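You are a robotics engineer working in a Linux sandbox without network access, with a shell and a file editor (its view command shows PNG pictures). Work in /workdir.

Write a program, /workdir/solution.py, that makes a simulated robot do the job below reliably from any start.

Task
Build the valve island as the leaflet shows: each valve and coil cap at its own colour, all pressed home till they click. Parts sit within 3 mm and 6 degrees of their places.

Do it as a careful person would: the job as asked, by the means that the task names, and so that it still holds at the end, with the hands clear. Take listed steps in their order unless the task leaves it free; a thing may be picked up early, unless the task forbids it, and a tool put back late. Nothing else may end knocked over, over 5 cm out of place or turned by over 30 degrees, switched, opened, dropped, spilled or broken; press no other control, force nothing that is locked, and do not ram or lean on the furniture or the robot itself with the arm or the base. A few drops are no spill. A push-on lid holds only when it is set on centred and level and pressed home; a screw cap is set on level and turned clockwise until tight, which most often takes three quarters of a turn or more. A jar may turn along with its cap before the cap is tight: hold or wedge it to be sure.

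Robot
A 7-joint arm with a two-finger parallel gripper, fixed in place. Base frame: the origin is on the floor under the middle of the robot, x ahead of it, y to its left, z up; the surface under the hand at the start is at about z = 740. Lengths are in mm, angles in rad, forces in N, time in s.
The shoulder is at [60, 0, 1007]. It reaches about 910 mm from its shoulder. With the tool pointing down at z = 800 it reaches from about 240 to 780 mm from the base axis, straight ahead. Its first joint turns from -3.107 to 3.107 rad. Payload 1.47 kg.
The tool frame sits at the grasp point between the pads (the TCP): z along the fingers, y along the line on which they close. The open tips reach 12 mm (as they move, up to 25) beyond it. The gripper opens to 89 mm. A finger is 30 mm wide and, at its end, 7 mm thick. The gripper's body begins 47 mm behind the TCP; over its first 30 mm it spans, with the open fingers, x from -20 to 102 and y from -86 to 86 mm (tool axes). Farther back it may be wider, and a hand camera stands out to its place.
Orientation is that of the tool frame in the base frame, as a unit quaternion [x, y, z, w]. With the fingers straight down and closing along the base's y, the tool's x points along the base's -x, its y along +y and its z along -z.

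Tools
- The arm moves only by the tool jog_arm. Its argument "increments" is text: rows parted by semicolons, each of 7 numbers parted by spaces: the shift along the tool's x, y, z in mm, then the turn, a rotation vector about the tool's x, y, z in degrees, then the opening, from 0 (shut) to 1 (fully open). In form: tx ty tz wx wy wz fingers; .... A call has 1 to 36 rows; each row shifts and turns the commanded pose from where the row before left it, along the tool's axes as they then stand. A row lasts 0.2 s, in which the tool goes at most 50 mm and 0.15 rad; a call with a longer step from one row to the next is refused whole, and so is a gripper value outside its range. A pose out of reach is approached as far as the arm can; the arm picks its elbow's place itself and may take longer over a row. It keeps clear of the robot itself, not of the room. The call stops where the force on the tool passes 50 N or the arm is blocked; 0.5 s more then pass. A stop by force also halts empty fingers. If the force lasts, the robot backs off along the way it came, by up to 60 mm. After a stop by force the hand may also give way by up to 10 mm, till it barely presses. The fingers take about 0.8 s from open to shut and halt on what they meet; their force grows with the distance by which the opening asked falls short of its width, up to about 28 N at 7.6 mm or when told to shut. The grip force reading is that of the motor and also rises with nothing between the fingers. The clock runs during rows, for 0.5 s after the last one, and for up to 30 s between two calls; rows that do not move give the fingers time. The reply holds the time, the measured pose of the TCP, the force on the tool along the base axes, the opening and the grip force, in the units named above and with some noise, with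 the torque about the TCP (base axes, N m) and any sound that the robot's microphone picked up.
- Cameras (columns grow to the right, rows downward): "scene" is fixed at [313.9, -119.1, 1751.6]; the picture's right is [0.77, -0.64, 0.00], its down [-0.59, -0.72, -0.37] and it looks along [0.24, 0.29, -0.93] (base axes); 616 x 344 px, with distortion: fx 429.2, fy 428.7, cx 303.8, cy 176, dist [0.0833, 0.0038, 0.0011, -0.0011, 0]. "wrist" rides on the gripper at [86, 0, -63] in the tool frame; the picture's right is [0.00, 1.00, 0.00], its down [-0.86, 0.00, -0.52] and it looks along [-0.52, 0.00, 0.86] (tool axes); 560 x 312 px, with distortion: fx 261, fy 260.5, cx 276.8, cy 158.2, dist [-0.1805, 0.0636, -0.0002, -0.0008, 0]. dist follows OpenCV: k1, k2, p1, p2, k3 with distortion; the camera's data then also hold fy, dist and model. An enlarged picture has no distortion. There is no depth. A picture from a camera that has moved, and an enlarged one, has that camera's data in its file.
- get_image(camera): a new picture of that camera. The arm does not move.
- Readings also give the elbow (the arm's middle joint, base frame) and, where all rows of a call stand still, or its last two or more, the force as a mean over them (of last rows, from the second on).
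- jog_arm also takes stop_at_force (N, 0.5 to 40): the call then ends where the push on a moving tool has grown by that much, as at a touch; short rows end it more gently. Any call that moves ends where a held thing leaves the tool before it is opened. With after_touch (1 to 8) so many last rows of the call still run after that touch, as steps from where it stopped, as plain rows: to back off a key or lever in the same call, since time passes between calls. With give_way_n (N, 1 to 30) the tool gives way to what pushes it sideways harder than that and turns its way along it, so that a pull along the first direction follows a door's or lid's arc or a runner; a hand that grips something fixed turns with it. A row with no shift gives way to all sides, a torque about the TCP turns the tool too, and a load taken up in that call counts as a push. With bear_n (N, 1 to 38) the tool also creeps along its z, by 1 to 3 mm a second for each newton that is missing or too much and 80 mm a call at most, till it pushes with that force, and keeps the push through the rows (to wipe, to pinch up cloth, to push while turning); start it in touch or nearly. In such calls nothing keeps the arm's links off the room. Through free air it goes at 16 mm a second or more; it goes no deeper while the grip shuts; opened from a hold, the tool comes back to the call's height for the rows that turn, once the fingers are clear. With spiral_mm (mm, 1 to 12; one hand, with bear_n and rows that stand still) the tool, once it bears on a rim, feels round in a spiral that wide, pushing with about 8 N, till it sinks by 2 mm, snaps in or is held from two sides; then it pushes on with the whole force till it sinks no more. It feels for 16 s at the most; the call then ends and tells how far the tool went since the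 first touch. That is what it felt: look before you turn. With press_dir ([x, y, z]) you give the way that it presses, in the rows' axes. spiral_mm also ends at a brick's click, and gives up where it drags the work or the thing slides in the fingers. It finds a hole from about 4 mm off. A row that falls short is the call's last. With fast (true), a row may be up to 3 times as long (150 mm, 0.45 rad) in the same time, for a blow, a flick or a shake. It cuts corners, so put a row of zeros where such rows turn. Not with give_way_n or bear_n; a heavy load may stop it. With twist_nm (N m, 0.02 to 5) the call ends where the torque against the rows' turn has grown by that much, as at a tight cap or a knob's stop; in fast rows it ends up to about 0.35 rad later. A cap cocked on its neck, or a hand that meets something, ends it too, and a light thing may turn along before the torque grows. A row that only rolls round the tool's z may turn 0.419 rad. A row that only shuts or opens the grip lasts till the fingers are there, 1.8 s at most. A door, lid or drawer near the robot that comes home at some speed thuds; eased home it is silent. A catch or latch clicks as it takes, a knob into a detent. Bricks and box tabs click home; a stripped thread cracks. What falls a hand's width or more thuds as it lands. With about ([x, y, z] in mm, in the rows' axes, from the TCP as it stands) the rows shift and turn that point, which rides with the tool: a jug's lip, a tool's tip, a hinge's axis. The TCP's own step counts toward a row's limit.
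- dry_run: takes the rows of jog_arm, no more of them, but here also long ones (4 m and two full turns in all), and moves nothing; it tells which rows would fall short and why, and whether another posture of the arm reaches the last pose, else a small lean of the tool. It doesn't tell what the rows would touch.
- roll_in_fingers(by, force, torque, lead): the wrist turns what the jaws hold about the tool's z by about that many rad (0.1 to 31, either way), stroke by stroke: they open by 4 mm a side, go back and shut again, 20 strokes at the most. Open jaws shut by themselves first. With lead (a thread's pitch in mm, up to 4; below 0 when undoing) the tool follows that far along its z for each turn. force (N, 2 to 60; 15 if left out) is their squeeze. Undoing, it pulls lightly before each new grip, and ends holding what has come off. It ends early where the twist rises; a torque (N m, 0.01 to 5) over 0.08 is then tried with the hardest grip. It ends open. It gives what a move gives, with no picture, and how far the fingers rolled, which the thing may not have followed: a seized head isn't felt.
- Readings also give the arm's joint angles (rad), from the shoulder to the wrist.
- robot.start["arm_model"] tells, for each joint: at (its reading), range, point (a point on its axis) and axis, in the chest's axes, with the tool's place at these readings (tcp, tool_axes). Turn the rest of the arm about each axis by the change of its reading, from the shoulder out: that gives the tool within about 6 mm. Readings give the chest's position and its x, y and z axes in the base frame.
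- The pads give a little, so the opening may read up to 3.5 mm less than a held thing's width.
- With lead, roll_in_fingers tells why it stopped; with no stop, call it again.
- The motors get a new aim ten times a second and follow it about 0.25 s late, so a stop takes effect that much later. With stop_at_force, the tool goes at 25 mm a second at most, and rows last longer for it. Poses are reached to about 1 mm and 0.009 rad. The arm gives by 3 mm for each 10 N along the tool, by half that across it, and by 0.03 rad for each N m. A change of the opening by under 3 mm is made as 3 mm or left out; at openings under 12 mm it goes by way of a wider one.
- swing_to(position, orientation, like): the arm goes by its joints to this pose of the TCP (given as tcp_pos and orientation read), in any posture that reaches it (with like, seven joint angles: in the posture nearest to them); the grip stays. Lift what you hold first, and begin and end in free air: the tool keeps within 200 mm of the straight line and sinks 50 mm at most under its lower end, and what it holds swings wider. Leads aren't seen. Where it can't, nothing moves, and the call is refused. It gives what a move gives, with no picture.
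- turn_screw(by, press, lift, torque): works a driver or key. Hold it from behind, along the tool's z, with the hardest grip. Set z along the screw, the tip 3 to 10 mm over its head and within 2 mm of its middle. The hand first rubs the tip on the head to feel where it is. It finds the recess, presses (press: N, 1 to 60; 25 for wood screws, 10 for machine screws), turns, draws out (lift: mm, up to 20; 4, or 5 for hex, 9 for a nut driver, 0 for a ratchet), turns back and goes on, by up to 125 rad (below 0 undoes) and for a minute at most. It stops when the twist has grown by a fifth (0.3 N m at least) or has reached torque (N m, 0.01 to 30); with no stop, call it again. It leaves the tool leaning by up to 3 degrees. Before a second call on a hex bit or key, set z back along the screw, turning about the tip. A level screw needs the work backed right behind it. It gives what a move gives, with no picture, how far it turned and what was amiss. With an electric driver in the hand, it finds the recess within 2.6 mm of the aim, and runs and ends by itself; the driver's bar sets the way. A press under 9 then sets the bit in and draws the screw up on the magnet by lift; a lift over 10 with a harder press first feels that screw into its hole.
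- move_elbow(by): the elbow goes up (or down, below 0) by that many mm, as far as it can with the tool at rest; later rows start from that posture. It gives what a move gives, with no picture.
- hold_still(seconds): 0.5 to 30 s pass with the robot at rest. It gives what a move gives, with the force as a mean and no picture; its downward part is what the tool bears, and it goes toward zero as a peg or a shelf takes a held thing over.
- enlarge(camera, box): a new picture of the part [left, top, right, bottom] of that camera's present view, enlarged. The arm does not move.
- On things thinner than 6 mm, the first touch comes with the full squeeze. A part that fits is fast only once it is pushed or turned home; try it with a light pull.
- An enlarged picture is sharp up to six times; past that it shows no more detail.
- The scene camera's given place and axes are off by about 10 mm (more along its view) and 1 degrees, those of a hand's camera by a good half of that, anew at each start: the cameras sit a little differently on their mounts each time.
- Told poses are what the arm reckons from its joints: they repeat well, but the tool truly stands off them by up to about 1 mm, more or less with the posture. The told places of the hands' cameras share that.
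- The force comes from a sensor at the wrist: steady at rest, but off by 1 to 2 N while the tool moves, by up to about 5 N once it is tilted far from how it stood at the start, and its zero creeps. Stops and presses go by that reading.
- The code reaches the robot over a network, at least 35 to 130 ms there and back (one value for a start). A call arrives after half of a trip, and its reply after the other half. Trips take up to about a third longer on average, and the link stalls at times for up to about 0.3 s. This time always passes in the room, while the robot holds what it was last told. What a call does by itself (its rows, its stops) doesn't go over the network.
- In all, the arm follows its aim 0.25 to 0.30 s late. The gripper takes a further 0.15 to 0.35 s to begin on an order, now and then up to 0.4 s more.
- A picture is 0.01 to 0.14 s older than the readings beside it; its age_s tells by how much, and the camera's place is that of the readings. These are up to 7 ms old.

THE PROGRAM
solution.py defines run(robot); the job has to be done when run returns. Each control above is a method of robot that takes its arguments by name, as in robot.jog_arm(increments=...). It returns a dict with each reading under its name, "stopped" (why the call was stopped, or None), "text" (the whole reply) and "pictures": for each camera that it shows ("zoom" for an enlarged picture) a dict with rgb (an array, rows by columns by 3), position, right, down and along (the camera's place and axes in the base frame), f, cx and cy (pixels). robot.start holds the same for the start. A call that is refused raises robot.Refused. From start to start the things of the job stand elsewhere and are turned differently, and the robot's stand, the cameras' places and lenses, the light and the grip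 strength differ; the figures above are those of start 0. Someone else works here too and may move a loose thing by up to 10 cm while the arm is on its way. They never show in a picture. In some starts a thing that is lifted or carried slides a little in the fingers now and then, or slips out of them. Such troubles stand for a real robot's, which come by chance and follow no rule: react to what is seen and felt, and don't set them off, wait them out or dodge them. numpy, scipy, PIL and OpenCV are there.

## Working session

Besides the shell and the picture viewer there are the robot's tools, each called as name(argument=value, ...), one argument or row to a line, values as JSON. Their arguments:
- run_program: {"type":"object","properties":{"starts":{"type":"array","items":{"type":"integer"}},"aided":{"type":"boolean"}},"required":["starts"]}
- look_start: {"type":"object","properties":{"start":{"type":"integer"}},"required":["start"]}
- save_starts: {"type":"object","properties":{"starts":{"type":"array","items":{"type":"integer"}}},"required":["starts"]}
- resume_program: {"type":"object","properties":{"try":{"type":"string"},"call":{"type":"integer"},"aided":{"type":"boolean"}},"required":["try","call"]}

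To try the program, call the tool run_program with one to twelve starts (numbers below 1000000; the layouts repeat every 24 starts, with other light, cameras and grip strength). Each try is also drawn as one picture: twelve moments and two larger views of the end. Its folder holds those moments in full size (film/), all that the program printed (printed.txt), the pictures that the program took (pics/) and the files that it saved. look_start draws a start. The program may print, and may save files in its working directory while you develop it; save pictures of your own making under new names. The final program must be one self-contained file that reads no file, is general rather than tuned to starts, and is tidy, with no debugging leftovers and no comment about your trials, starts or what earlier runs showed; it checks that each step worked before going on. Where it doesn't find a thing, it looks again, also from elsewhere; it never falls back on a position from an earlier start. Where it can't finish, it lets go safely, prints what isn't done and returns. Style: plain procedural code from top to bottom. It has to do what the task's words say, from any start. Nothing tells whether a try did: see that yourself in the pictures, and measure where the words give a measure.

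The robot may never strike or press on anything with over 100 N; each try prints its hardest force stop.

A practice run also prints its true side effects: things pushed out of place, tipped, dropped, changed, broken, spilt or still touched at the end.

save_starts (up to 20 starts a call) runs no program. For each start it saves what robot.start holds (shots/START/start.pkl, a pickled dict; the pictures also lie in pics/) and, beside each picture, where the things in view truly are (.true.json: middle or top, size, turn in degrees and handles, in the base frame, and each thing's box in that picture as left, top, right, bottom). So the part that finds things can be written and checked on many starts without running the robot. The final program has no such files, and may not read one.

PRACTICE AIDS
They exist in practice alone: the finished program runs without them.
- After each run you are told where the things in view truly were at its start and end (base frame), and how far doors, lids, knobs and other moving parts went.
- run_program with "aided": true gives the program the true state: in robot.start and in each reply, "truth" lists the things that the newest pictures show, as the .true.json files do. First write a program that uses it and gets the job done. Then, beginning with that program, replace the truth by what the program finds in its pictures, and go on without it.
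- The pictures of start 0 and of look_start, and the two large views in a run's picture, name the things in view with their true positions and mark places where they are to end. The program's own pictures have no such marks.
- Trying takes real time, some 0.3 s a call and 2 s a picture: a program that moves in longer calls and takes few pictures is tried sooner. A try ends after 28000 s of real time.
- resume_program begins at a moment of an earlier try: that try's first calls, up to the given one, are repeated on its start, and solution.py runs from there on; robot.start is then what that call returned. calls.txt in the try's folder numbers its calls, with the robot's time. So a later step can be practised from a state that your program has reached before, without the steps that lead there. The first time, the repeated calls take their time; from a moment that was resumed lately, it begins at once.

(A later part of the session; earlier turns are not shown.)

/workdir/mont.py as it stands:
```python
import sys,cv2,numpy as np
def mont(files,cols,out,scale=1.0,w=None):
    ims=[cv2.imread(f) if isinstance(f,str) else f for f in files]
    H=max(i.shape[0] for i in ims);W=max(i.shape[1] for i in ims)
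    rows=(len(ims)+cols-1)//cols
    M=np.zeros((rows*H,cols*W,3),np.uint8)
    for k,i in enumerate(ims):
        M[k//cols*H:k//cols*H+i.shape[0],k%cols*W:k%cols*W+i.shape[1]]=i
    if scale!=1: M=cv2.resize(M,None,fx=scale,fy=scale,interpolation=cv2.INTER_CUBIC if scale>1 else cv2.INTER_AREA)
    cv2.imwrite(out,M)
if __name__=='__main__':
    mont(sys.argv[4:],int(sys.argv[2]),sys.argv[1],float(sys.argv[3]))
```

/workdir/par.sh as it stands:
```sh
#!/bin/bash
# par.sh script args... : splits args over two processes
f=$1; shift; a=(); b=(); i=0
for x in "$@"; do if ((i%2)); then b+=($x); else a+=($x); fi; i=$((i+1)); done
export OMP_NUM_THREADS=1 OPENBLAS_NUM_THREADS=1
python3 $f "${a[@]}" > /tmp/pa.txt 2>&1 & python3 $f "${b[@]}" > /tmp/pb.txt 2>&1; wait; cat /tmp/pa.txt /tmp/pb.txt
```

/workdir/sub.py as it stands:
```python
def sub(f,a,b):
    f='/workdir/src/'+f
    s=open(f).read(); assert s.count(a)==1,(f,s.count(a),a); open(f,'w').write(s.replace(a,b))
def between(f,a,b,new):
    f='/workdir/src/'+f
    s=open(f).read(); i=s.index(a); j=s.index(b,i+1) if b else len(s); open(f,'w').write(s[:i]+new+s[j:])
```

```bash
cd /workdir && cat src/70_plan*
```

```text
# ---------------------------------------------------------------- ways to grip a part

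def make_grips(kind, closing_axes):
    """Tool poses in a part's frame at which both pads lie well on it, with the cost of an unsure hold."""
    step, found = kind.form.radius / 9, []
    for axis in closing_axes:
        plane = frame_along(axis, X if axis[2] else Z)
        cells = grid(range(-70, 71), range(-70, 71), [0]) @ plane.T
        enter, leave = np.swapaxes([ray_span(body, cells, axis) for body in kind.solids], 0, 1)
        low, high = np.where(enter < leave, enter, np.inf).min(0), np.where(enter < leave, leave, -np.inf).max(0)
        cells, low, high = cells[low < high], low[low < high], high[low < high]
        for angle in range(0, 360 // len(kind.twins) if axis[2] else 360, 15):
            forward = turn(axis, angle) @ plane[:, 0]
            rotation = frame_along(forward, np.cross(axis, forward))
            x, _, z = (cells @ rotation).T
            sides = np.arange(-20, 21) * step + kind.middle @ rotation[:, 0]
            tips = np.arange(z.min() + 3, min(z.min() + 62, z.max() + 6), step)
            side, tip = grid(sides[(sides > x.min() - 12) & (sides < x.max() + 12)], tips).T
            inset = np.minimum(15 - np.abs(x - side[:, None]), tip[:, None] - z)
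            top, bottom = np.where(inset > -1.5, high, -99).max(1), np.where(inset > -1.5, low, 99).min(1)
            patch = (inset > 0.5) & (tip[:, None] - z < 36) & (high > top[:, None] - 0.6) & (low < bottom[:, None] + 0.6)
            k = np.flatnonzero((patch.sum(1) >= 10) & (top - bottom > 11) & (top - bottom < 60))
            shares, width = patch[k] / patch[k].sum(1, keepdims=True), (top - bottom)[k]
            centre = shares @ cells
            spread = np.sqrt(shares @ (cells ** 2).sum(1) - (centre ** 2).sum(1))
            lever = np.linalg.norm(np.cross(centre - kind.middle, axis), axis=1)
            places = np.c_[side[k], (top + bottom)[k] / 2, tip[k] - tip_reach(width)] @ rotation.T
            found.append((pose(rotation, places), width, np.full(len(k), len(found)), 4 / spread + kind.form.radius ** 2 / 7000 * (lever / spread) ** 2,
                          0.3 * np.linalg.norm(centre[:, :2], axis=1) / spread))
    tool, width, family, hold_cost, press_cost = map(np.concatenate, zip(*found))
    return Bag(tool=tool, width=width, family=family, hold_cost=hold_cost, press_cost=press_cost)


def openings_for(kind, placed, tools, widths):
    """How far the fingers have to be open to pass a part on their way straight down to these tool poses."""
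    points = np.concatenate([kind.form.corners[::2], kind.rough.faces.at[::2]])
    points = (carry(placed, points) - np.array([0, 5, 11, 19, 30])[:, None, None] * Z).reshape(-1, 3)
    x, y, z = np.swapaxes(inverse(tools)[:, :3], 0, 1).astype(np.float32) @ np.c_[points, np.ones(len(points))].T.astype(np.float32)
    between = (np.abs(x) < 16.5) & (z < tip_reach(widths)[:, None] + 1.5)
    return np.maximum(widths, 2 * (np.abs(y) * between).max(1)) + 7


def crowding(room, tools, shut, opened):
    """The cost of bringing the hand this close to the things around it (inf: it would touch them)."""
    hand, costs = hand_shape(shut, opened), np.full(len(tools), np.inf)
    k = np.flatnonzero(intrusion(room, tools, hand.points[::9], hand.levels[::9]) < 0)
    k = k[intrusion(room, tools[k], hand.points, hand.levels) < 0]
    costs[k] = 0.15 * np.clip(intrusion(room, tools[k], hand.points[hand.levels == TIGHT], ROOMY), 0, 8)
    return costs


def grip_options(job, room, kind, placed, askew=np.eye(3)):
    """For each grip on a part at a pose: its cost (inf: impossible), the part's best twin pose and the opening.

    With askew, the grips are laid out as if the part stood turned by so much.
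    """
    grips, middle = kind.grips, carry(placed, kind.middle)
    twins = pose(askew, middle - askew @ middle) @ placed @ kind.twins
    tools = (twins[:, None] @ grips.tool).reshape(-1, 4, 4)
    widths, families = np.tile(grips.width, len(twins)), (grips.family + 1000 * np.arange(len(twins))[:, None]).ravel()
    lean, roll = np.degrees(np.arccos(-tools[:, 2, 2].clip(-1, 1))), np.degrees(np.arcsin(np.abs(tools[:, 2, 1]).clip(0, 1)))
    costs, openings = np.full(len(tools), np.inf), np.zeros(len(tools))
    k = np.flatnonzero((lean < 64) & (roll < 45))
    k = k[intrusion(room, tools[k], grid((-14, 14), (0,), (20,)), BARE) < 30]
    openings[k] = np.ceil(openings_for(kind, placed, tools[k], widths[k]) / 2) * 2
    k = k[openings[k] < FULL_GAP]
    gaps = np.c_[widths[k] // 3 * 3, openings[k]]
    for gap in np.unique(gaps, axis=0):
        same = k[(gaps == gap).all(1)]
        costs[same] = crowding(room, tools[same], *gap) + (lean[same] / 55) ** 2 + (roll[same] / 25) ** 2
    for failed in job.failures:
        costs += 2 * np.exp(-(((tools - failed)[:, :3] * [3, 3, 3, 0.06]) ** 2).sum((1, 2)))
    k = np.argsort(costs)[:np.isfinite(costs).sum()]
    _, first, family = np.unique(families[k], return_index=True, return_inverse=True)
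    if len(k):
        low_and_high = np.concatenate([tools[k[first]], shifted(tools[k[first]], 90 * Z)])
        costs[k] += postures(job, room, low_and_high)[1].reshape(2, -1).max(0)[family]
    costs = costs.reshape(len(twins), -1)
    best = costs.argmin(0)
    return Bag(cost=costs.min(0), pose=twins[best], opening=openings.reshape(costs.shape)[best, np.arange(len(best))])


# ---------------------------------------------------------------- planning the way to the seat

def free_spot(job, room):
    """A pose on the table in front of the manifold, far from all things."""
    free = ndimage.distance_transform_edt(room.layers[BARE][::4, ::4] < 1 - MANIFOLD_HEIGHT) * 4
    x, y = np.indices(free.shape) * 4 + MAP_CORNER[:, None, None]
    merit = np.where(y > -230, np.minimum(free, 110) - 0.1 * np.hypot(x, y + 170), -np.inf)
    return job.manifold @ pose(place=(x.flat[merit.argmax()], y.flat[merit.argmax()], -MANIFOLD_HEIGHT))


def lying_on(spot, kind, down, drop):
    """A part's pose over a spot, with a direction of its own pointing down."""
    rotation = frame_along(-down, np.eye(3)[np.abs(down).argmin()]).T
    return spot @ pose(rotation, -rotation @ kind.middle * [1, 1, 0] + Z * (drop + (kind.hull @ unit(down)).max()))


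def stopovers(job, room, kind):
    """The ways to set a part down on the table, with the options for letting go and for taking it up again."""
    stops, centre = [], free_spot(job, room)
    for spot in centre @ pose(turn(Z, np.arange(0, 360, 90))):
        for down, risk, releases in kind.rests:
            take = grip_options(job, room, kind, lying_on(spot, kind, down, 0))
            stops.append(Bag(put=take, take=take, risk=risk))
            for tilted in releases:
                put = grip_options(job, room, kind, lying_on(spot, kind, tilted, 2.5))
                stops.append(Bag(put=put, take=take, risk=risk + 0.7))
    return stops


def cheapest(job, kind, take, ways):
    """The best transfer that the arm can carry out. A way is a cost for each grip, with the options for letting go."""
    grips, totals = kind.grips, take.cost + np.array([costs for costs, _ in ways])
    for _ in range(20):
        way, k = np.unravel_index(totals.argmin(), totals.shape)
        if np.isinf(totals[way, k]):
            break
        grip, put = grips.tool[k], ways[way][1]
        points = outline(take.opening[k], kind, inverse(grip))
        if all(way_out(job, end.pose[k] @ grip, points) for end in (take, put) if end):
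            return Bag(cost=totals[way, k], start=take.pose[k], opening=take.opening[k], grip=grip,
                       width=grips.width[k], target=put and put.pose[k], way=way)
        totals[way, grips.family == grips.family[k]] = np.inf
    return None


def plan_lift(job, part):
    """The best grip just to get hold of a part, if need be askew to its faces: it turns as the fingers shut."""
    kind, room = part.kind, room_of(job, placed_parts(job, without=part))
    for degrees in ([0], [10] * 6, [20] * 6):
        turns = turn(np.array([X, -X, Y, -Y, Z, -Z])[:len(degrees)], np.array(degrees))
        moves = [cheapest(job, kind, grip_options(job, room, kind, part.pose, askew), [(kind.grips.hold_cost, None)])
                 for askew in turns]
        if any(moves):
            return min(filter(None, moves), key=lambda move: move.cost)
    return None


def plan_move(job, part, to_seat=True):
    """The next transfer on a part's cheapest way to its seat: straight there, or to the table for another grip."""
    kind, grips = part.kind, part.kind.grips
    room = room_of(job, placed_parts(job, without=part))
    take, seat = grip_options(job, room, kind, part.pose), grip_options(job, room, kind, part.seat)
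    finish = seat.cost + grips.press_cost + grips.hold_cost
    ways = [(finish if to_seat else finish + np.inf, seat)]
    if np.isfinite(take.cost.min()) and (take.cost + ways[0][0]).min() > finish.min() + 4.5:
        stops, onward = stopovers(job, room, kind), finish
        for _ in range(4):
            via = [stop.put.cost + grips.hold_cost + 2 + stop.risk + (stop.take.cost + onward).min() for stop in stops]
            onward = np.min([finish, *via], axis=0)
        ways += [(costs, stop.put) for costs, stop in zip(via, stops)]
    return cheapest(job, kind, take, ways) or plan_lift(job, part)
```

```bash
cd /workdir && cat src/80_handle*
```

```text
# ---------------------------------------------------------------- looking at parts

def refresh(job):
    job.room = room_of(job, placed_parts(job))


def survey(job, views):
    """Finds all loose parts anew in these pictures of the work place."""
    for part in job.parts:
        part.pose = part.pose if part.home else None
    find_missing(job, views, search_points(job))
    refresh(job)
    DEBUG('survey', job)


def survey_again(job):
    set_gap(job, FULL_GAP)
    shift = job.random.uniform(-35, 35, 3)
    survey(job, [develop(job, view) for _ in stations_over(job, shift) for view in quarters(job)])


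def views_around(job, part):
    """Close pictures of a part from three sides, as far apart as the arm and the things around allow."""
    point = carry(part.pose, part.kind.form.middle)
    lean, bearing, roll = grid((20, 35, 48), np.arange(0, 360, 30) + job.random.uniform(0, 30), (0, 90, 180, 270)).T
    sights = unit(heading(bearing) * np.tan(np.radians(lean))[:, None] + Z)
    goals = poses_to_look(job, point + 280 * sights, point, bearing + roll)
    others = room_of(job, placed_parts(job, without=part))
    blocked = intrusion(others, pose(frame_along(sights, X), point), np.arange(18, 280, 4)[:, None] * Z, BARE) > 0
    joints, costs = postures(job, job.room, goals)
    costs += 1.5 * blocked + np.where(intrusion(job.room, goals, outline_points(job), SWING) < 0, 0, np.inf)
    views, apart = [], np.full(len(goals), 0.6)
    for _ in range(8):
        k = np.argmax(2.5 * apart - costs - 0.2 * np.abs(joints - job.joints).max(1))
        if len(views) == 3 or np.isinf(costs[k]):
            break
        costs[k] = np.inf
        with suppress(Stuck):
            travel(job, goals[k], joints[k])
            views.append(develop(job, photograph_of(job, point, part.kind.form.radius + 14)))
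            imagine(job, views[-1], placed_parts(job, without=part))
            apart = np.minimum(apart if len(views) > 1 else 1.1, np.linalg.norm(sights - sights[k], axis=1))
    return views


def inspect(job, part):
    """Measures a part's pose from close by; it is None if the part is no longer there."""
    kind, views = part.kind, views_around(job, part)
    if not views:
        raise Stuck("the camera cannot get a look at it")
    fits = [settle(job, kind, part.pose, views), fit_at(job, kind, carry(part.pose, kind.middle), views)]
    best = max(fits, key=lambda fit: fit.score)
    DEBUG('inspect', job, part, views, best)
    part.pose = best.pose if convincing(best) else None
    if part.pose is not None and kind.round:
        part.pose = pose(frame_along(part.pose[:3, 2], np.cross(Z, part.pose[:3, 2])), part.pose[:3, 3])
    refresh(job)


def glance(job, part, placed, loose):
    """A part's pose as one picture from the hand's place shows it, or None if it doesn't show it there.

    One picture tells little of depth, so the pose stays close to the given one unless the part has clearly moved.
    Then it is fitted with the stiffness given as loose.
    """
    kind, middle = part.kind, carry(placed, part.kind.form.middle)
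    view = develop(job, photograph_of(job, middle, kind.form.radius + 6))
    imagine(job, view, placed_parts(job, without=part))
    stiff = np.diag([8] * 3 + [2e4] * 3)
    near = judge(kind, fit_edges(kind.form, placed, [view], (1.5, 1.2, 1, 0.8), stiff), [view])
    far = judge(kind, fit_edges(kind.form, placed, [view], (7, 5, 4, 3, 2, 1.5, 1.2, 1, 0.8), loose), [view])
    apart = project(view, carry(far.pose, kind.hull)) - project(view, carry(near.pose, kind.hull))
    apart = np.linalg.norm(apart, axis=1).mean() * np.linalg.norm(view.pose[:3, 3] - middle) / view.f
    best = far if apart > 1 and far.edges > near.edges + 0.05 and far.score > near.score else near
    DEBUG('glance', job, part, [view], best, placed, near, far)
    return best.pose if best.colours > 0.4 and best.edges > 0.3 else None


# ---------------------------------------------------------------- taking and leaving parts

def move_gently(job, goal, guard=6):
    if np.abs(goal - job.aim).max() > 0.01 and not glide(job, goal, guard):
        raise Stuck("the hand met something, or lost what it held")


def come_over(job, tool, height):
    """Brings the hand to a height over a tool pose."""
    way = way_out(job, tool, outline_points(job))
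    if way is None:
        raise Stuck("the pose is out of reach")
    travel(job, way.entry, way.joints)
    move_gently(job, way.above)
    move_gently(job, shifted(tool, height * Z))


def rise(job):
    way = way_out(job, job.aim, outline_points(job))
    for goal in (way.above, way.entry) if way else (shifted(job.aim, 90 * Z),):
        move_gently(job, goal, guard=25)


def height_over(job, tool):
    return job.tool[2, 3] - tool[2, 3]


def grip(job, part, move):
    """Brings the fingers round a part and shuts them."""
    set_gap(job, move.opening)
    job.attempt = move.start @ move.grip
    come_over(job, job.attempt, 22)
    seen = glance(job, part, part.pose, np.diag([1] * 3 + [1e3] * 3))
    shift = None if seen is None else carry(seen, part.kind.middle) - carry(part.pose, part.kind.middle)
    if shift is None or np.linalg.norm(shift) > 4:
        raise Stuck("the part is not where it was")
    tool = shifted(job.attempt, shift * [1, 1, 0])
    move_gently(job, shifted(tool, 20 * Z))
    if not (glide(job, shifted(tool, 6 * Z), guard=4, row=3) and glide(job, tool, guard=3, row=1.5)):
        DEBUG('touched at', height_over(job, tool))
        if height_over(job, tool) > 2.5:
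            raise Stuck("the fingers met something")
        glide(job, shifted(job.aim, 0.7 * Z))
    slack = step_between(tool, job.tool) * [1, 0, 1, 0, 1, 0]
    set_gap(job, 0)
    DEBUG('grip', job, part, move, slack)
    if not -5 < job.gap - move.width < 2.5:
        set_gap(job, move.opening)
        raise Stuck("the fingers did not close on the part as they should")
    job.held, job.in_hand, job.release_gap = part, inverse(nudged(move.grip, slack)), move.opening
    job.taken_from, part.pose = part.pose, None
    refresh(job)


def look_in_hand(job):
    """Measures how the part sits in the fingers; it can only have slid along the pads."""
    axis = job.in_hand[1, :3]
    along = np.outer(axis, axis)
    stiffness = np.block([[0.3 * np.eye(3) + 50 * along, 0 * along], [0 * along, 100 * np.eye(3) + 2e4 * (np.eye(3) - along)]])
    seen = glance(job, job.held, job.tool @ job.in_hand, stiffness)
    if seen is None:
        raise Stuck("the part has shifted in the fingers")
    job.in_hand = inverse(job.tool) @ seen


def carry_over(job, target, height):
    """Brings the held part to a height over a pose, and gives the tool pose that puts it there."""
    job.attempt = target @ inverse(job.in_hand)
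    come_over(job, job.attempt, height + 12)
    look_in_hand(job)
    kind, tool = job.held.kind, target @ inverse(job.in_hand)
    width = np.array([job.gap + 2])
    job.release_gap = min(FULL_GAP, np.ceil(openings_for(kind, target, tool[None], width)[0] / 2) * 2)
    hand = hand_shape(width[0] // 3 * 3, job.release_gap)
    if intrusion(job.room, tool[None], hand.points, BARE)[0] > 2:
        raise Stuck("the part has slid too far in the fingers")
    move_gently(job, shifted(tool, height * Z))
    return tool


def let_go(job):
    """Opens the fingers and rises."""
    part = job.held
    set_gap(job, job.release_gap)
    part.pose, job.held = job.tool @ job.in_hand, None
    refresh(job)
    rise(job)


def set_down(job, target):
    tool = carry_over(job, target, 5)
    glide(job, shifted(tool, -7 * Z), guard=2.5, row=1)
    DEBUG('set down at', height_over(job, tool))
    let_go(job)


def set_aside(job):
    """Sets the held part down on a free spot of the table, however it sits in the fingers."""
    spot = free_spot(job, job.room)[:3, 3]
    goals = pose(frame_along(-Z, heading(np.arange(0, 360, 45))), spot + Z * tip_reach(job.gap))
    come_over(job, goals[postures(job, job.room, goals)[1].argmin()], 70)
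    glide(job, shifted(job.aim, -72 * Z), guard=3, row=2)
    job.release_gap = min(FULL_GAP, job.gap + 25)
    let_go(job)


# ---------------------------------------------------------------- seating parts

def push(job, limit, floor):
    """Presses straight down by small steps, till a click, a force or a height of the tool is reached.

    A loaded arm bends outward, so each step draws inward, gives way to any force from the side and turns the tool back.
    """
    clicks, upright, inward = job.clicks, job.tool[:3, :3], -unit(job.tool[:3, 3] * [1, 1, 0])
    for _ in range(20):
        force = job.force - job.idle_force
        if job.clicks > clicks or force[2] > limit or job.tool[2, 3] < floor:
            break
        depth = min(3.5, 0.7 * (limit - force[2]) + 0.8)
        step = np.clip(force * [0.16, 0.16, 0], -1, 1) + depth * (0.25 * inward - Z)
        glide(job, pose(upright @ job.tool[:3, :3].T @ job.aim[:3, :3], job.aim[:3, 3] + step))
        DEBUG('push', job, upright, floor)


def ease(job):
    """Takes the load off the arm."""
    glide(job, job.tool)


def feel_for_hole(job):
    jog(job, np.zeros((3, 6)), bear_n=10, spiral_mm=4, press_dir=(-job.tool[2, :3]).round(4).tolist())
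    job.aim = job.tool


def insert(job, target):
    """Lowers the held part into its seat and presses it there."""
    kind, clicks = job.held.kind, job.clicks
    tool = carry_over(job, target, kind.lead + 3)
    job.idle_force, floor = job.force, tool[2, 3] - 2.5
    for _ in range(3):
        glide(job, shifted(tool, -2 * Z), guard=3.5, row=2)
        DEBUG('lowered', job, tool)
        if kind.latches:
            push(job, 18, floor)
        before = height_over(job, tool)
        if job.clicks > clicks or before < (kind.lead - 3 if kind.latches else 3):
            break
        ease(job)
        feel_for_hole(job)
        DEBUG('felt', job, tool)
        if kind.latches or height_over(job, tool) > before - 2:
            break
        tool = shifted(job.tool, -height_over(job, tool) * Z)
    entered = height_over(job, tool) < kind.lead - 2.5
    if entered and job.clicks == clicks:
        push(job, 38, floor)
    DEBUG('pressed', job, tool)
    ease(job)
    job.held.clicked = job.clicks > clicks
    if not (entered or job.held.clicked):
        raise Stuck("the part did not go into its seat")
    let_go(job)


def turn_in_seat(job, part):
    """Turns a part about its upright axis till it stands as in the leaflet."""
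    move = plan_lift(job, part)
    if move is None:
        raise Stuck("there is no room to turn it")
    angle, axis = misfit(part).turn, part.pose[:3, 3]
    grip(job, part, move)
    back = turn(Z, -angle)
    glide(job, pose(back, axis - back @ axis) @ job.aim)
    DEBUG('turned', angle, job.force, job.reply['torque'])
    let_go(job)


def press_home(job, part):
    """Presses on a part's top with the shut fingertips."""
    clicks, corners = job.clicks, part.kind.form.corners
    top = corners[corners[:, 2] > corners[:, 2].max() - 0.2].mean(0)
    goals = pose(frame_along(-Z, heading(np.arange(0, 360, 30))), carry(part.pose, top) + Z * tip_reach(0))
    others = room_of(job, placed_parts(job, without=part))
    costs = postures(job, others, goals)[1] + crowding(others, goals, 0, 0)
    if np.isinf(costs.min()):
        raise Stuck("there is no room to press")
    set_gap(job, 0)
    come_over(job, goals[costs.argmin()], 6)
    job.idle_force = job.force
    glide(job, shifted(job.aim, -9 * Z), guard=3, row=1.5)
    push(job, 42, carry(part.seat, top)[2] + tip_reach(0) - 4)
    ease(job)
    part.clicked |= job.clicks > clicks
    DEBUG('top press', job, goals[costs.argmin()])
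    rise(job)


def misfit(part):
    """How far a part is from its seat: aside and above in mm, its tilt and its turn in degrees."""
    kind, offset = part.kind, inverse(part.seat) @ part.pose
    shift, pitch = carry(offset, kind.middle) - kind.middle, 360 / len(kind.twins)
    angle = 0 if kind.round else (bearing_of(offset[:3, 0]) + pitch / 2) % pitch - pitch / 2
    return Bag(aside=np.hypot(*shift[:2]), above=shift[2], tilt=np.degrees(np.arccos(min(offset[2, 2], 1))), turn=angle)
```

```bash
cd /workdir && cat src/90_main* dev_main.py sm.py lg.sh
```

```text
# ---------------------------------------------------------------- the job

def list_parts(job):
    """The parts with their seats, in the leaflet's order, each with the part that it sits on."""
    kinds = make_kinds()

    def part(name, place, base=None):
        return Bag(kind=kinds[name], seat=job.manifold @ pose(place=place), base=base, pose=None, home=False,
                   clicked=False, corrections=0)

    valves = [part(f"{colour} valve", (x, 0, 0)) for colour, x in STATIONS.items()]
    coils = [part("coil", (x, 10, 28), valve) for x, valve in zip(STATIONS.values(), valves)]
    caps = [part(f"{colour} cap", (x, 10, 55), coil) for (colour, x), coil in zip(STATIONS.items(), coils)]
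    fittings = [part("silencer", (108, 17, 0)), part("silencer", (108, -17, 0)), part("elbow", (-112, 0, 0))]
    return valves + coils + caps + fittings


def transfer(job, part, move):
    DEBUG('move', job, part, move)
    grip(job, part, move)
    part.clicked, part.corrections = False, 0
    rise(job)
    if move.target is None:
        set_aside(job)
    elif move.way == 0:
        insert(job, move.target)
    else:
        set_down(job, move.target)


def recover(job):
    """Gets the hand empty and into free air, and notes the pose that failed."""
    if job.attempt is not None:
        job.failures.append(job.attempt)
    for _ in range(3 if job.held else 0):
        set_gap(job, 0)
        if job.gap < 6:
            job.held.pose, job.held = job.taken_from, None
            break
        with suppress(Stuck):
            rise(job)
            return set_aside(job)
        if not job.held:
            break
    with suppress(Stuck):
        let_go(job) if job.held else rise(job)
    refresh(job)


def locate(job, part):
    """Measures a part where it was last seen; if it isn't there, looks over the whole work place again."""
    if part.pose is not None:
        inspect(job, part)
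    if part.pose is None:
        survey_again(job)
        if part.pose is not None:
            inspect(job, part)
    if part.pose is None:
        raise Stuck("it is nowhere to be seen")


def park(job, part):
    """Moves a part to a free spot of the table."""
    locate(job, part)
    move = plan_move(job, part, to_seat=False)
    if move is None:
        raise Stuck("the fingers cannot get at it")
    transfer(job, part, move)


def make_way(job, part):
    """Parks the loose part that lies nearest to one that the fingers cannot get at."""
    def distance(other):
        return np.linalg.norm(other.pose[:3, 3] - part.pose[:3, 3])

    others = [other for other in job.parts if other is not part and other.pose is not None and not other.home]
    if not others or min(map(distance, others)) > 100:
        raise Stuck("the fingers cannot get at it")
    park(job, min(others, key=distance))


def advance(job, part):
    """One step that brings a part nearer to being home."""
    locate(job, part)
    kind, off = part.kind, misfit(part)
    DEBUG('misfit', off.aside, off.above, off.tilt, off.turn, part.clicked)
    entered = off.aside < 4 and (part.clicked or off.tilt < 10) and off.above < (kind.lead - 1 if kind.latches else 2.5)
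    loose = kind.latches and not part.clicked
    leaning = off.tilt > 2 and any(other.base is part for other in job.parts) and kind.latches
    if not entered or (loose and part.corrections == 3):
        move = plan_move(job, part)
        return transfer(job, part, move) if move else make_way(job, part)
    part.corrections += 1
    if abs(off.turn) > 3.5 and part.corrections <= 2:
        turn_in_seat(job, part)
    elif loose or (leaning and part.corrections <= 2):
        press_home(job, part)
    else:
        part.home = True


def attempt(job, step, part):
    """Carries out a step, and tells whether it worked."""
    job.attempt = None
    DEBUG('state', job)
    try:
        step(job, part)
    except Stuck as trouble:
        print(f"{part.kind.name}: {trouble}")
        recover(job)
        return False
    return True


def bring_home(job, part):
    troubles = 0
    for _ in range(14):
        if part.home or troubles == 5 or (part.base and not part.base.home):
            break
        troubles += not attempt(job, advance, part)


def clear_manifold(job):
    """Parks those parts beforehand that the growing island would shut in."""
    island = room_of(job, [(part.kind.solids, part.seat) for part in job.parts])
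    table = room_of(job, [])
    for part in job.parts[1:]:
        if part.pose is not None and (np.abs(carry(inverse(job.manifold), part.pose[:3, 3])[:2]) < (230, 140)).all():
            now, later = ((grip_options(job, room, part.kind, part.pose).cost + part.kind.grips.hold_cost).min()
                          for room in (table, island))
            DEBUG('shut in', part.kind.name, now, later)
            if later > min(now + 1.5, 5):
                attempt(job, park, part)


def assemble(job):
    for part in job.parts * 2:
        bring_home(job, part)
    for part in job.parts:
        if part.home and not part.kind.latches:
            part.home, part.corrections = False, 0
            bring_home(job, part)


def set_up(job):
    find_manifold(job)
    views = first_look(job)
    job.balance = colour_balance(job, views)
    map_table(job, [develop(job, view) for view in views])
    job.parts = list_parts(job)
    survey(job, views)


def run(robot):
    job = begin(robot)
    try:
        set_up(job)
    except Stuck as trouble:
        return print(f"Nothing is done: {trouble}")
    clear_manifold(job)
    assemble(job)
    left = [part.kind.name for part in job.parts if not part.home]
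    print(f"Not done: {', '.join(left)}" if left else "The valve island is built.")

import pickle, time, traceback, copy
LOG = open('log.txt', 'w'); REC = []; SPY = [None]; T0 = time.time()
def tname(n): return {'coil':'solenoid coil','elbow':'inlet elbow','silencer':'bronze silencer'}.get(n,n.replace(' cap',' coil cap'))
def vs(kind, P):
    T = [t for t in SPY[0].truth if t['name'] == tname(kind.name)]
    if P is None or not T: return ''
    c = carry(P, kind.middle if kind.name == 'coil' else kind.form.middle); t = min(T, key=lambda t: np.linalg.norm(c - t['centre']))
    return f"err{(c - t['centre']).round(1)} tilt {np.degrees(np.arccos(P[2,2].clip(-1,1))):.0f}/{t['tilt']} yaw {bearing_of(P[:3,0]):.0f}/{t['yaw']:.0f}"
def short(r): return ' ; '.join(l for l in r['text'].split('\n') if not l.startswith(('clock','tcp_pos','orient','contact_f','mean f','torque','finger_','joint','elbow','chest')))[:200]
def leanof(T): return round(float(np.degrees(np.arccos(-T[2,2].clip(-1,1)))))
def deg(s): return np.r_[s[:3], np.degrees(s[3:])].round(1)
def DEBUG(tag, *a):
    np.set_printoptions(suppress=True, linewidth=200)
    if tag == 'cal': return
    if tag == 'state':
        job = a[0]; st = {k: v for k, v in vars(job).items() if k not in ('robot', 'parts', 'room', 'cal', 'reply', 'standing', 'ground', 'foreign', 'fixtures')}
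        REC.append(Bag(tag=tag, call=SPY[0].n, job=copy.deepcopy(st), parts=[{k: v for k, v in vars(p).items() if k not in ('kind', 'fit', 'base', 'seat')} for p in job.parts])); return
    if tag == 'survey':
        job = a[0]; s = 'missing ' + str([p.kind.name for p in job.parts if p.pose is None])
        REC.append(Bag(tag=tag, call=SPY[0].n, manifold=job.manifold, fixtures=job.fixtures, foreign=np.packbits(job.foreign), balance=job.balance, arm=job.arm, lens=job.lens, parts=[(p.kind.name, p.pose) for p in job.parts]))
    elif tag in ('inspect', 'glance'):
        job, part, views, best = a[:4]
        s = f'{part.kind.name} n{len(views)} c{best.colours:.2f} e{best.edges:.2f} {vs(part.kind, best.pose)}'
        if tag == 'glance': s += f' near {a[5].edges:.2f} far {a[6].edges:.2f} moved {deg(step_between(job.tool, best.pose @ inverse(a[4]) @ job.tool))}' + (' FAR' if best is a[6] else '')
        REC.append(Bag(tag=tag, call=SPY[0].n, name=part.kind.name, pose=best.pose, before=a[4] if a[4:] else part.pose, truth=list(SPY[0].truth), index=[p is part for p in job.parts].index(True), parts=[(p.kind.name, p.pose) for p in job.parts], held=job.held is not None,
                       views=[Bag(png=cv2.imencode('.jpg', v.rgb[..., ::-1], [1, 97, cv2.IMWRITE_JPEG_SAMPLING_FACTOR, cv2.IMWRITE_JPEG_SAMPLING_FACTOR_444])[1], f=v.f, centre=v.centre, pose=v.pose, tool=v.tool, gap=v.gap) for v in views]))
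    elif tag == 'move':
        job, part, m = a; s = f'{part.kind.name} cost {m.cost:.1f} axis {m.grip[:3,1].round(1)} lean {leanof(m.start@m.grip)}/{None if m.target is None else leanof(m.target@m.grip)} w{m.width:.1f} open {m.opening} way {m.way} at {carry(inverse(job.manifold), m.start[:3,3]).round()}'
        REC.append(Bag(tag=tag, call=SPY[0].n, name=part.kind.name, move=m))
    elif tag == 'grip':
        job, part, m, slack = a; s = f'gap {job.gap} for {m.width:.1f} slack {deg(slack)} F{job.reply["contact_force"]}'
    elif tag == 'push':
        job, up, floor = a; s = f'h {job.tool[2,3]-floor:.1f} xy {job.tool[:2,3].round(1)} d {(job.aim[:3,3]-job.tool[:3,3]).round(1)} F{(job.force-job.idle_force).round(1)} T{job.reply["torque"]} rot {np.degrees(Rotation.from_matrix(job.tool[:3,:3] @ up.T).as_rotvec()).round(1)}'
    elif tag in ('lowered', 'pressed', 'top press', 'felt'):
        job, tool = a; s = f'{(job.manifold[:3,:3].T @ (job.tool[:3,3] - tool[:3,3])).round(1)} F{job.reply["contact_force"]} gap {job.gap} {short(job.reply)}'
    else: s = ' '.join(str(np.round(x, 1) if isinstance(x, (float, np.ndarray)) else x) for x in a)
    LOG.write(f'[{SPY[0].n} {time.time()-T0:.0f}s] {tag}: {s}\n'); LOG.flush()
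_print = print
def print(*a): _print(*a); DEBUG('PRINT', *a)
class Spy:
    def __init__(s, r): s.r = r; s.truth = []; s.n = 0
    def __getattr__(s, n):
        a = getattr(s.r, n)
        if n in ('start', 'Refused'): return a
        def f(**k):
            out = a(**k); s.n += 1
            t = out.get('truth')
            if t and n == 'enlarge': s.truth = t['things'] if isinstance(t, dict) else t
            if n != 'enlarge' and (out.get('stopped') or 'heard' in out['text']): DEBUG('  reply', n, out.get('contact_force'), short(out))
            return out
        return f
def restore(robot):
    old = pickle.load(open(f'/workdir/runs/{RESUME[0]}/rec.pkl', 'rb'))
    S = [e for e in old if e.tag == 'survey'][0]; st = [e for e in old if e.tag == 'state' and e.call == RESUME[1]][0]; REC.append(S)
    job = Bag(robot=robot, **st.job); robot.n = RESUME[1]; job.fixtures = S.fixtures
    job.foreign = np.unpackbits(S.foreign)[:np.prod(MAP_SIZE)].reshape(MAP_SIZE).astype(bool)
    note_heights(job)
    job.parts = list_parts(job)
    for p, q in zip(job.parts, st.parts): vars(p).update(q)
    refresh(job)
    return job
_run = globals().get('run')
def run(robot):
    SPY[0] = robot = Spy(robot)
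    try:
        if 'RESUME' in globals():
            job = restore(robot); globals().get('experiment', assemble)(job)
        else: _run(robot)
    except Exception:
        print(traceback.format_exc())
    pickle.dump(REC, open('rec.pkl', 'wb'))
import sys,re,glob
# one line per part step
for d in sorted(sum((glob.glob(f'/workdir/runs/{a}*') for a in sys.argv[1:]),[])):
    print('==',d.split('/')[-1]); line=''; lastF=''
    for l in open(d+'/log.txt'):
        m=re.match(r'\[(\d+) \d+s\] *([^:]*): ?(.*)',l.strip())
        if not m: continue
        n,tag,s=m.groups()
        if tag=='move':
            w=re.match(r'(.*) cost (\S+) axis .* lean (\S+) w(\S+) .* way (\d+)',s)
            line+=f' |{n} {"".join(x[:3] for x in w[1].split())} {w[3]}'+('' if w[5]=='0' else '*')
        elif tag=='push': lastF=re.search(r'F\[(.*?)\]',s)[1].split()[-1]
        elif tag=='felt': line+=' felt'
        elif tag in('pressed','top press'): line+=(' TOP' if tag[0]=='t' else ' ')+f'{float(lastF or 0):.0f}N'; lastF=''
        elif tag=='reply' and 'heard' in s: line+=' '+s.split('heard: ')[1].split(' ;')[0].replace('snap','!')
        elif tag=='reply' and 'left the tool' in s: line+=' LOST'
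        elif tag=='glance' and 'FAR' in s: line+=' FAR'
        elif tag=='turned': line+=' turn'+s.split()[0]
        elif tag=='survey': line+=f' survey{n}'+s[8:].replace('[]','')
        elif tag=='PRINT': line+=f' <<{n} {s.split(": ")[-1][:22]}>>'
    print(line)
#!/bin/bash
# lg.sh run [pattern] : compact log
sed -e 's/stopped in row \([0-9]*\): the force on the tool changed by as much as was asked.*/TOUCH\1/; s/; the commanded pose.*//; s/the tool went since the first touch: /went/; s/stopped in row [0-9]*: it sank and bears again, or is held from two sides/SANK/; s/ [0-9]*s\]/]/; s/  reply: jog_arm//; s/  */ /g' runs/$1/log.txt | grep -v "^\[[0-9]*\] \[.*TOUCH[0-9]*$" | cut -c1-200
```

```bash
cd /workdir && python3 sm.py 029; ls runs/029_start4; grep -h -A1 refused runs/029_*/log.txt | cut -c1-260
```

```text
== 029_start0
 survey64 |70 sil 5/4* |95 greval 30/60 ! 17N |133 bluval 31/60 ! 18N |170 redval 6/0 FAR LOST <<180 the hand met something>> survey236 |242 redval 0/0 ! 17N |277 yelval 2/0 felt ! 24N |320 coi 15/15 felt 38N |363 coi 0/0 felt 38N |407 coi 1/0 felt 38N |449 coi 1/0 felt 38N |491 grecap 3/0 ! 17N |526 blucap 3/0 ! 23N |562 redcap 1/0 ! 16N |597 yelcap 2/0 ! 17N |632 sil 50/45 ! 16N |668 sil 4/4* <<677 the fingers did not cl>> |685 sil 13/11* |709 sil 50/45 felt 19N turn7.3 turn-5.1 ! TOP21N |801 elb 7/30* <<811 the fingers did not cl>> |819 elb 3/15* FAR FAR |842 elb 8/3* |865 elb 8/3* |888 elb 8/3* |911 elb 7/3* |934 elb 50/45 FAR ! 17N <<987 The valve island is bu>>
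== 029_start11
 survey66 |72 greval 36/60 ! 25N TOP44N |135 bluval 17/30 ! 20N |174 redval 30/30* FAR |201 redval 45/45 felt ! 28N |246 yelval 45/45 ! 17N |285 coi 45/None |308 coi 0/0 FAR felt 38N |361 coi 20/0 38N |407 coi 1/0 felt 38N |456 coi 15/15 felt 38N |504 grecap 2/0 ! 16N |539 blucap 3/0 ! 17N |576 redcap 2/0 ! 2N |609 yelcap 1/0 ! 17N |645 sil 62/30 FAR felt ! 27N |689 sil 49/45 ! 14N |727 elb 3/15* |750 elb 35/60* survey815 |822 elb 35/60* survey890 |897 elb 35/60* |923 elb 1/0 felt ! 8N <<984 The valve island is bu>>
== 029_start12
 survey71 |77 greval 20/15* FAR |101 greval 30/60 ! 24N |144 bluval 16/0* |166 bluval 29/60 ! 23N |205 redval 49/None FAR <<216 the fingers did not cl>> |223 redval 51/None <<233 the fingers did not cl>> |240 redval 47/15 ! 16N |278 yelval 3/15* |300 yelval 45/45 ! 13N |336 coi 0/0 38N |379 coi 0/0 38N |425 coi 14/15 38N |468 coi 0/0 felt 38N |512 grecap 2/0 ! 24N |551 blucap 1/0 ! 18N |588 redcap 14/15 ! 18N |622 yelcap 2/0 ! 22N |659 sil 5/4* <<669 the fingers did not cl>> |676 sil 10/11* |698 sil 64/30 ! 22N |736 sil 15/16* |762 sil 49/45 39N ! TOP28N turn-4.7 |843 elb 23/None |865 elb 15/50* |888 elb 59/30 ! 26N <<948 The valve island is bu>>
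== 029_start4
 survey66 |74 greval 39/60 ! 14N |111 bluval 40/45 ! 17N |153 redval 43/30 <<162 it found no way there;>> |174 redval 45/45 <<185 it found no way there;>> thud survey237 |243 redval 30/60 ! 24N |285 yelval 28/60 ! 14N |324 coi 29/30 <<333 the fingers did not cl>> |341 coi 30/30 <<352 it found no way there;>> |365 coi 15/15 35N |416 coi 14/None <<421 the part is not where >> survey471 |477 coi 15/15* |500 coi 1/0 38N |547 coi 0/0 felt 38N |593 coi 1/0 felt 38N |639 grecap 2/0 ! 16N |676 blucap 2/0 ! 22N |716 redcap 1/0 ! 18N |752 yelcap 56/30 <<763 it found no way there;>> |778 yelcap 1/0 ! 15N |812 sil 50/45 ! 22N |851 sil 4/None |872 sil 49/45 ! 28N |913 elb 15/50* |937 elb 56/30 25N ! TOP33N <<1023 The valve island is bu>>
calls.txt
film.png
log.txt
printed.txt
rec.pkl
solution.py
[639 1341s] refused: [-0.9 -0.2 -0.1  2.5  1.7  0.4 -0.9] [-1.3 -0.6 -0.   3.   1.5  0.3 -0.9]
[645 1349s] inspect: silencer n3 c0.93 e0.51 err[0.6 0.4 1.2] tilt 92/94 yaw 7/-168
--
[55 63s] refused: [-1.  -0.5 -0.   2.3 -0.2  1.   0.6] [-1.5 -0.6 -0.   2.5 -0.   1.   0.1]
[65 83s]   reply: jog_arm [0.1, 0.2, 0.8] stopped in row 9: the force on the tool changed by as much as was asked; the commanded pose now lies on the row's line, as far along as the tool got
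--
[162 361s] refused: [-0.7  0.8 -0.1  1.6 -0.1  0.1 -0. ] [-1.3  0.4 -0.1  1.5  0.6  1.2  1.5]
[162 361s] PRINT: red valve: a swing was refused: it found no way there; nothing moved
[166 377s]   reply: jog_arm [-0.1, 0.0, 0.7] stopped in row 27: the force on the tool changed by as much as was asked; the commanded pose now lies on the row's line, as far along as the tool got
--
[185 416s] refused: [-1.2 -0.2 -0.2  2.8 -1.3 -0.5  0.7] [-1.3  0.1 -0.1  2.3 -0.2  0.3  1. ]
[185 416s] PRINT: red valve: a swing was refused: it found no way there; nothing moved
[186 418s] refused: [-1.2 -0.2 -0.2  2.8 -1.3 -0.5  0.7] [-1.  -0.  -0.   2.3  0.   0.8 -0.2]
[187 419s] refused: [-1.2 -0.2 -0.2  2.8 -1.3 -0.5  0.7] [-1.  -0.  -0.   2.3  0.   0.8 -0.2]
[188 421s] refused: [-1.2 -0.2 -0.2  2.8 -1.3 -0.5  0.7] [-1.  -0.  -0.   2.3  0.   0.8 -0.2]
[189 423s]   reply: jog_arm [-0.2, -0.3, 0.4] heard: thud
--
[352 703s] refused: [-1.5  0.9  0.   1.1 -0.5  0.8 -2.1] [-1.3  0.8 -0.   1.2  0.1  0.9 -0.2]
[352 703s] PRINT: coil: a swing was refused: it found no way there; nothing moved
[356 722s]   reply: jog_arm [0.0, -0.1, 0.8] stopped in row 30: the force on the tool changed by as much as was asked; the commanded pose now lies on the row's line, as far along as the tool got
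--
[763 1519s] refused: [-1.3 -0.1 -0.1  2.9  0.2 -0.7 -0.1] [-1.3  0.2 -0.   2.3  0.4  0.2  0.7]
[763 1519s] PRINT: yellow cap: a swing was refused: it found no way there; nothing moved
[769 1540s]   reply: jog_arm [-0.2, -1.1, 0.8] stops so far: 1 ; stopped in row 32: the force on the tool changed by as much as was asked; the commanded pose now lies on the row's line, as far along as the tool got
```

View /workdir/start0/pics/000_scene.png

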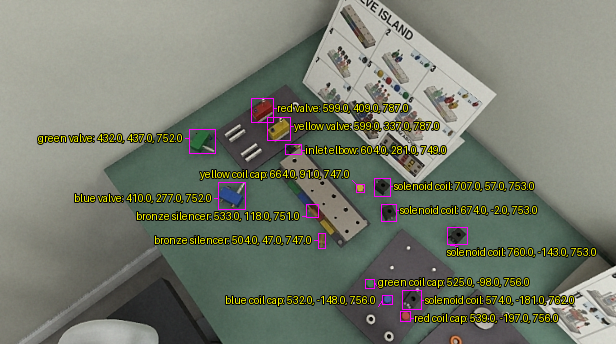

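```bash
cd /workdir && cat L.py R.py sub.py par.sh | head -90; grep -n "swing_to" runs/029_start4/calls.txt | sed -n 1,3p | cut -c1-400; sed -n '160,165p;183,192p;350,355p' runs/029_start4/calls.txt | cut -c1-330
```

```text
import glob,pickle,time,sys
from mont import mont
def DEBUG(*a): print(*a)
for f in sorted(glob.glob('/workdir/src/[0-9]*.py')): exec(compile(open(f).read(),f,'exec'))
def draw_solids(im,view,placed,solids,col=(255,0,255),s=1):
    for b in solids:
        h=cv2.convexHull((((project(view,carry(placed,b.corners))+.5)*s-.5)*16).astype(np.int32))
        cv2.polylines(im,[h],True,col,1,cv2.LINE_AA,4)
    return im
def load(s):
    f=sorted(glob.glob(f'/workdir/runs/02[23]_start{s}/log.pkl'))[-1]
    D=pickle.load(open(f,'rb'))
    job=Bag(manifold=D['M'],lens=D['lens'],arm=D['arm'],joints=D['joints'],tool=D['tool'],aim=D['tool'],gap=0,held=None,parts=[],random=np.random.default_rng(0),clicks=0,in_hand=None)
    return job,D
def up(im):  # map array (x,y) -> picture
    return np.ascontiguousarray(np.swapaxes(im,0,1)[::-1])
def paint0(view, near, solids, placed):
    to_part = inverse(placed) @ view.pose
    h,w=near.shape
    u,v=np.meshgrid(np.arange(w),np.arange(h)); rays=np.stack([(u-view.centre[0])/view.f,(v-view.centre[1])/view.f,np.ones_like(u)]).reshape(3,-1).astype(np.float32)
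    for b in solids:
        hgt=b.planes[:,:3]@to_part[:3,3]+b.planes[:,3]
        s=(-(b.planes[:,:3]@to_part[:3,:3])/hgt[:,None]).astype(np.float32)@rays
        e=s[hgt>0].min(0); l=s[hgt<0].max(0,initial=0)
        np.maximum(near,(e*(e>l)).reshape(h,w),out=near)
def prep0(v):
    v.edges=edge_field(v); v.nearness=np.zeros(v.rgb.shape[:2],np.float32)
    if hasattr(v,'tool'):
        g=round(v.gap/4)*4; paint0(v,v.nearness,hand_shape(g,g).fingers,v.tool)
    return v
def draw(model, placed, v, half=None, scale=2, im=None, col=(255,0,255), gamma=0.75):
    k = seen_edges(model, placed, v)
    if im is None: im = cv2.resize((255*(v.rgb[:, :, ::-1]/255.)**gamma).astype(np.uint8), None, fx=scale, fy=scale, interpolation=cv2.INTER_CUBIC)
    e = model.edges
    a, b = [(project(v, carry(placed, e.at[k] + s * e.along[k] * e.length[k, None])) + .5) * scale - .5 for s in (-.25, .25)]
    for p, q in zip(a, b): cv2.line(im, tuple((p * 16).astype(int).tolist()), tuple((q * 16).astype(int).tolist()), col, 1, cv2.LINE_AA, 4)
    if half:
        c = (project(v, carry(placed, model.middle)) * scale).astype(int)
        im = cv2.getRectSubPix(im, (2 * half, 2 * half), (float(c[0]), float(c[1])))
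    return im
import inspect as _insp
def defaults(f): return {k:float(v.default)+0.013 for k,v in _insp.signature(f).parameters.items()}
def measure(make, params, free, sets, rounds=5, stiff=(1,)*6, shift=1.0, wide=6):
    from scipy.spatial import cKDTree
    for it in range(rounds):
        model = make(**params); d = {}
        for name in free:
            m2 = make(**{**params, name: params[name] + 1e-3})
            dist, j = cKDTree(m2.edges.at).query(model.edges.at)
            d[name] = (m2.edges.at[j] - model.edges.at) * (dist < 0.01)[:, None] / 1e-3
        nv = sum(len(s[1]) for s in sets); N = len(free) + 6 * len(sets) + 2 * nv
        H = np.diag(np.r_[np.ones(len(free)), np.tile(stiff,len(sets)), np.full(2*nv,shift)]); b = np.zeros(N); iv = 0
        for i, s in enumerate(sets):
            for v in s[1]:
                reach = wide if it < 2 else 3
                k = seen_edges(model, s[0], v); o = len(free) + 6 * len(sets) + 2 * iv; iv += 1
                if len(k)==0: continue
                m = edge_matches(model, s[0], v, k, reach)
                J = np.c_[np.stack([(m.rates[:,:3]*d[n][k]).sum(1) for n in free],1), m.rates, m.normal]
                idx = np.r_[np.arange(len(free)), len(free)+6*i+np.arange(6), o, o+1]
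                w = m.merit*m.length / (1 + (m.offset / (reach / 3)) ** 2)
                H[np.ix_(idx,idx)] += J.T @ (J * w[:, None]); b[idx] += J.T @ (w * m.offset)
        x = np.linalg.solve(H, b); iv = 0
        for j, name in enumerate(free): params[name] += x[j]
        for i, s in enumerate(sets):
            s[0] = nudged(s[0], x[len(free) + 6 * i:][:6])
            for v in s[1]:
                o = len(free) + 6 * len(sets) + 2 * iv; v.centre = v.centre + x[o:o + 2]; iv += 1
    print({k: round(float(v), 2) for k, v in params.items()})
    return make(**params)
ORDER=[f'{c} valve' for c in STATIONS]+['coil']*4+['elbow']+['silencer']*2+[f'{c} cap' for c in STATIONS]
def tname(n): return {'coil':'solenoid coil','elbow':'inlet elbow','silencer':'bronze silencer'}.get(n,n.replace(' cap',' coil cap'))
def versus(kind,P,truth):
    n=kind.name; c=carry(P,kind.middle if n=='coil' else kind.form.middle)
    T=[t for t in truth if t['name']==tname(n)]
    if not T: return Bag(e=-1,dt=0,dy=0,tilt=0,t={'tilt':-1})
    t=min(T,key=lambda t:np.linalg.norm(c-t['centre'])); tilt=np.degrees(np.arccos(P[2,2].clip(-1,1)))
    dy=(bearing_of(P[:3,0])-t['yaw']+180)%360-180
    if n.endswith('cap') or n=='silencer' or abs(P[2,0])>.9: dy=0
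    return Bag(e=np.linalg.norm(c-t['centre']),dt=tilt-t['tilt'],dy=dy,tilt=tilt,t=t)
from L import *
import os
_K=[]
def kinds():
    if not _K: _K.append(make_kinds())
    return _K[0]
def rundir(r): return sorted(glob.glob(f'/workdir/runs/{int(r):03d}_start*'))[0] if '_' not in str(r) else f'/workdir/runs/{r}'
def rec(r):
    Rr=pickle.load(open(rundir(r)+'/rec.pkl','rb'))
    for e in Rr:
1:1 3.7 s swing_to
3:3 5.7 s swing_to
5:5 7.8 s swing_to
160 234.1 s jog_arm
161 235.9 s jog_arm
162 240.5 s jog_arm
163 241.5 s jog_arm
164 243.5 s swing_to
165 246.0 s jog_arm
183 282.0 s jog_arm
184 286.5 s jog_arm
185 288.1 s swing_to
186 289.1 s jog_arm
187 290.2 s jog_arm
188 291.4 s jog_arm
189 293.0 s jog_arm
190 295.5 s jog_arm
191 298.4 s swing_to
192 298.5 s enlarge
350 517.7 s jog_arm
351 520.0 s jog_arm
352 524.7 s jog_arm
353 525.8 s jog_arm
354 528.9 s swing_to
355 531.2 s jog_arm
```

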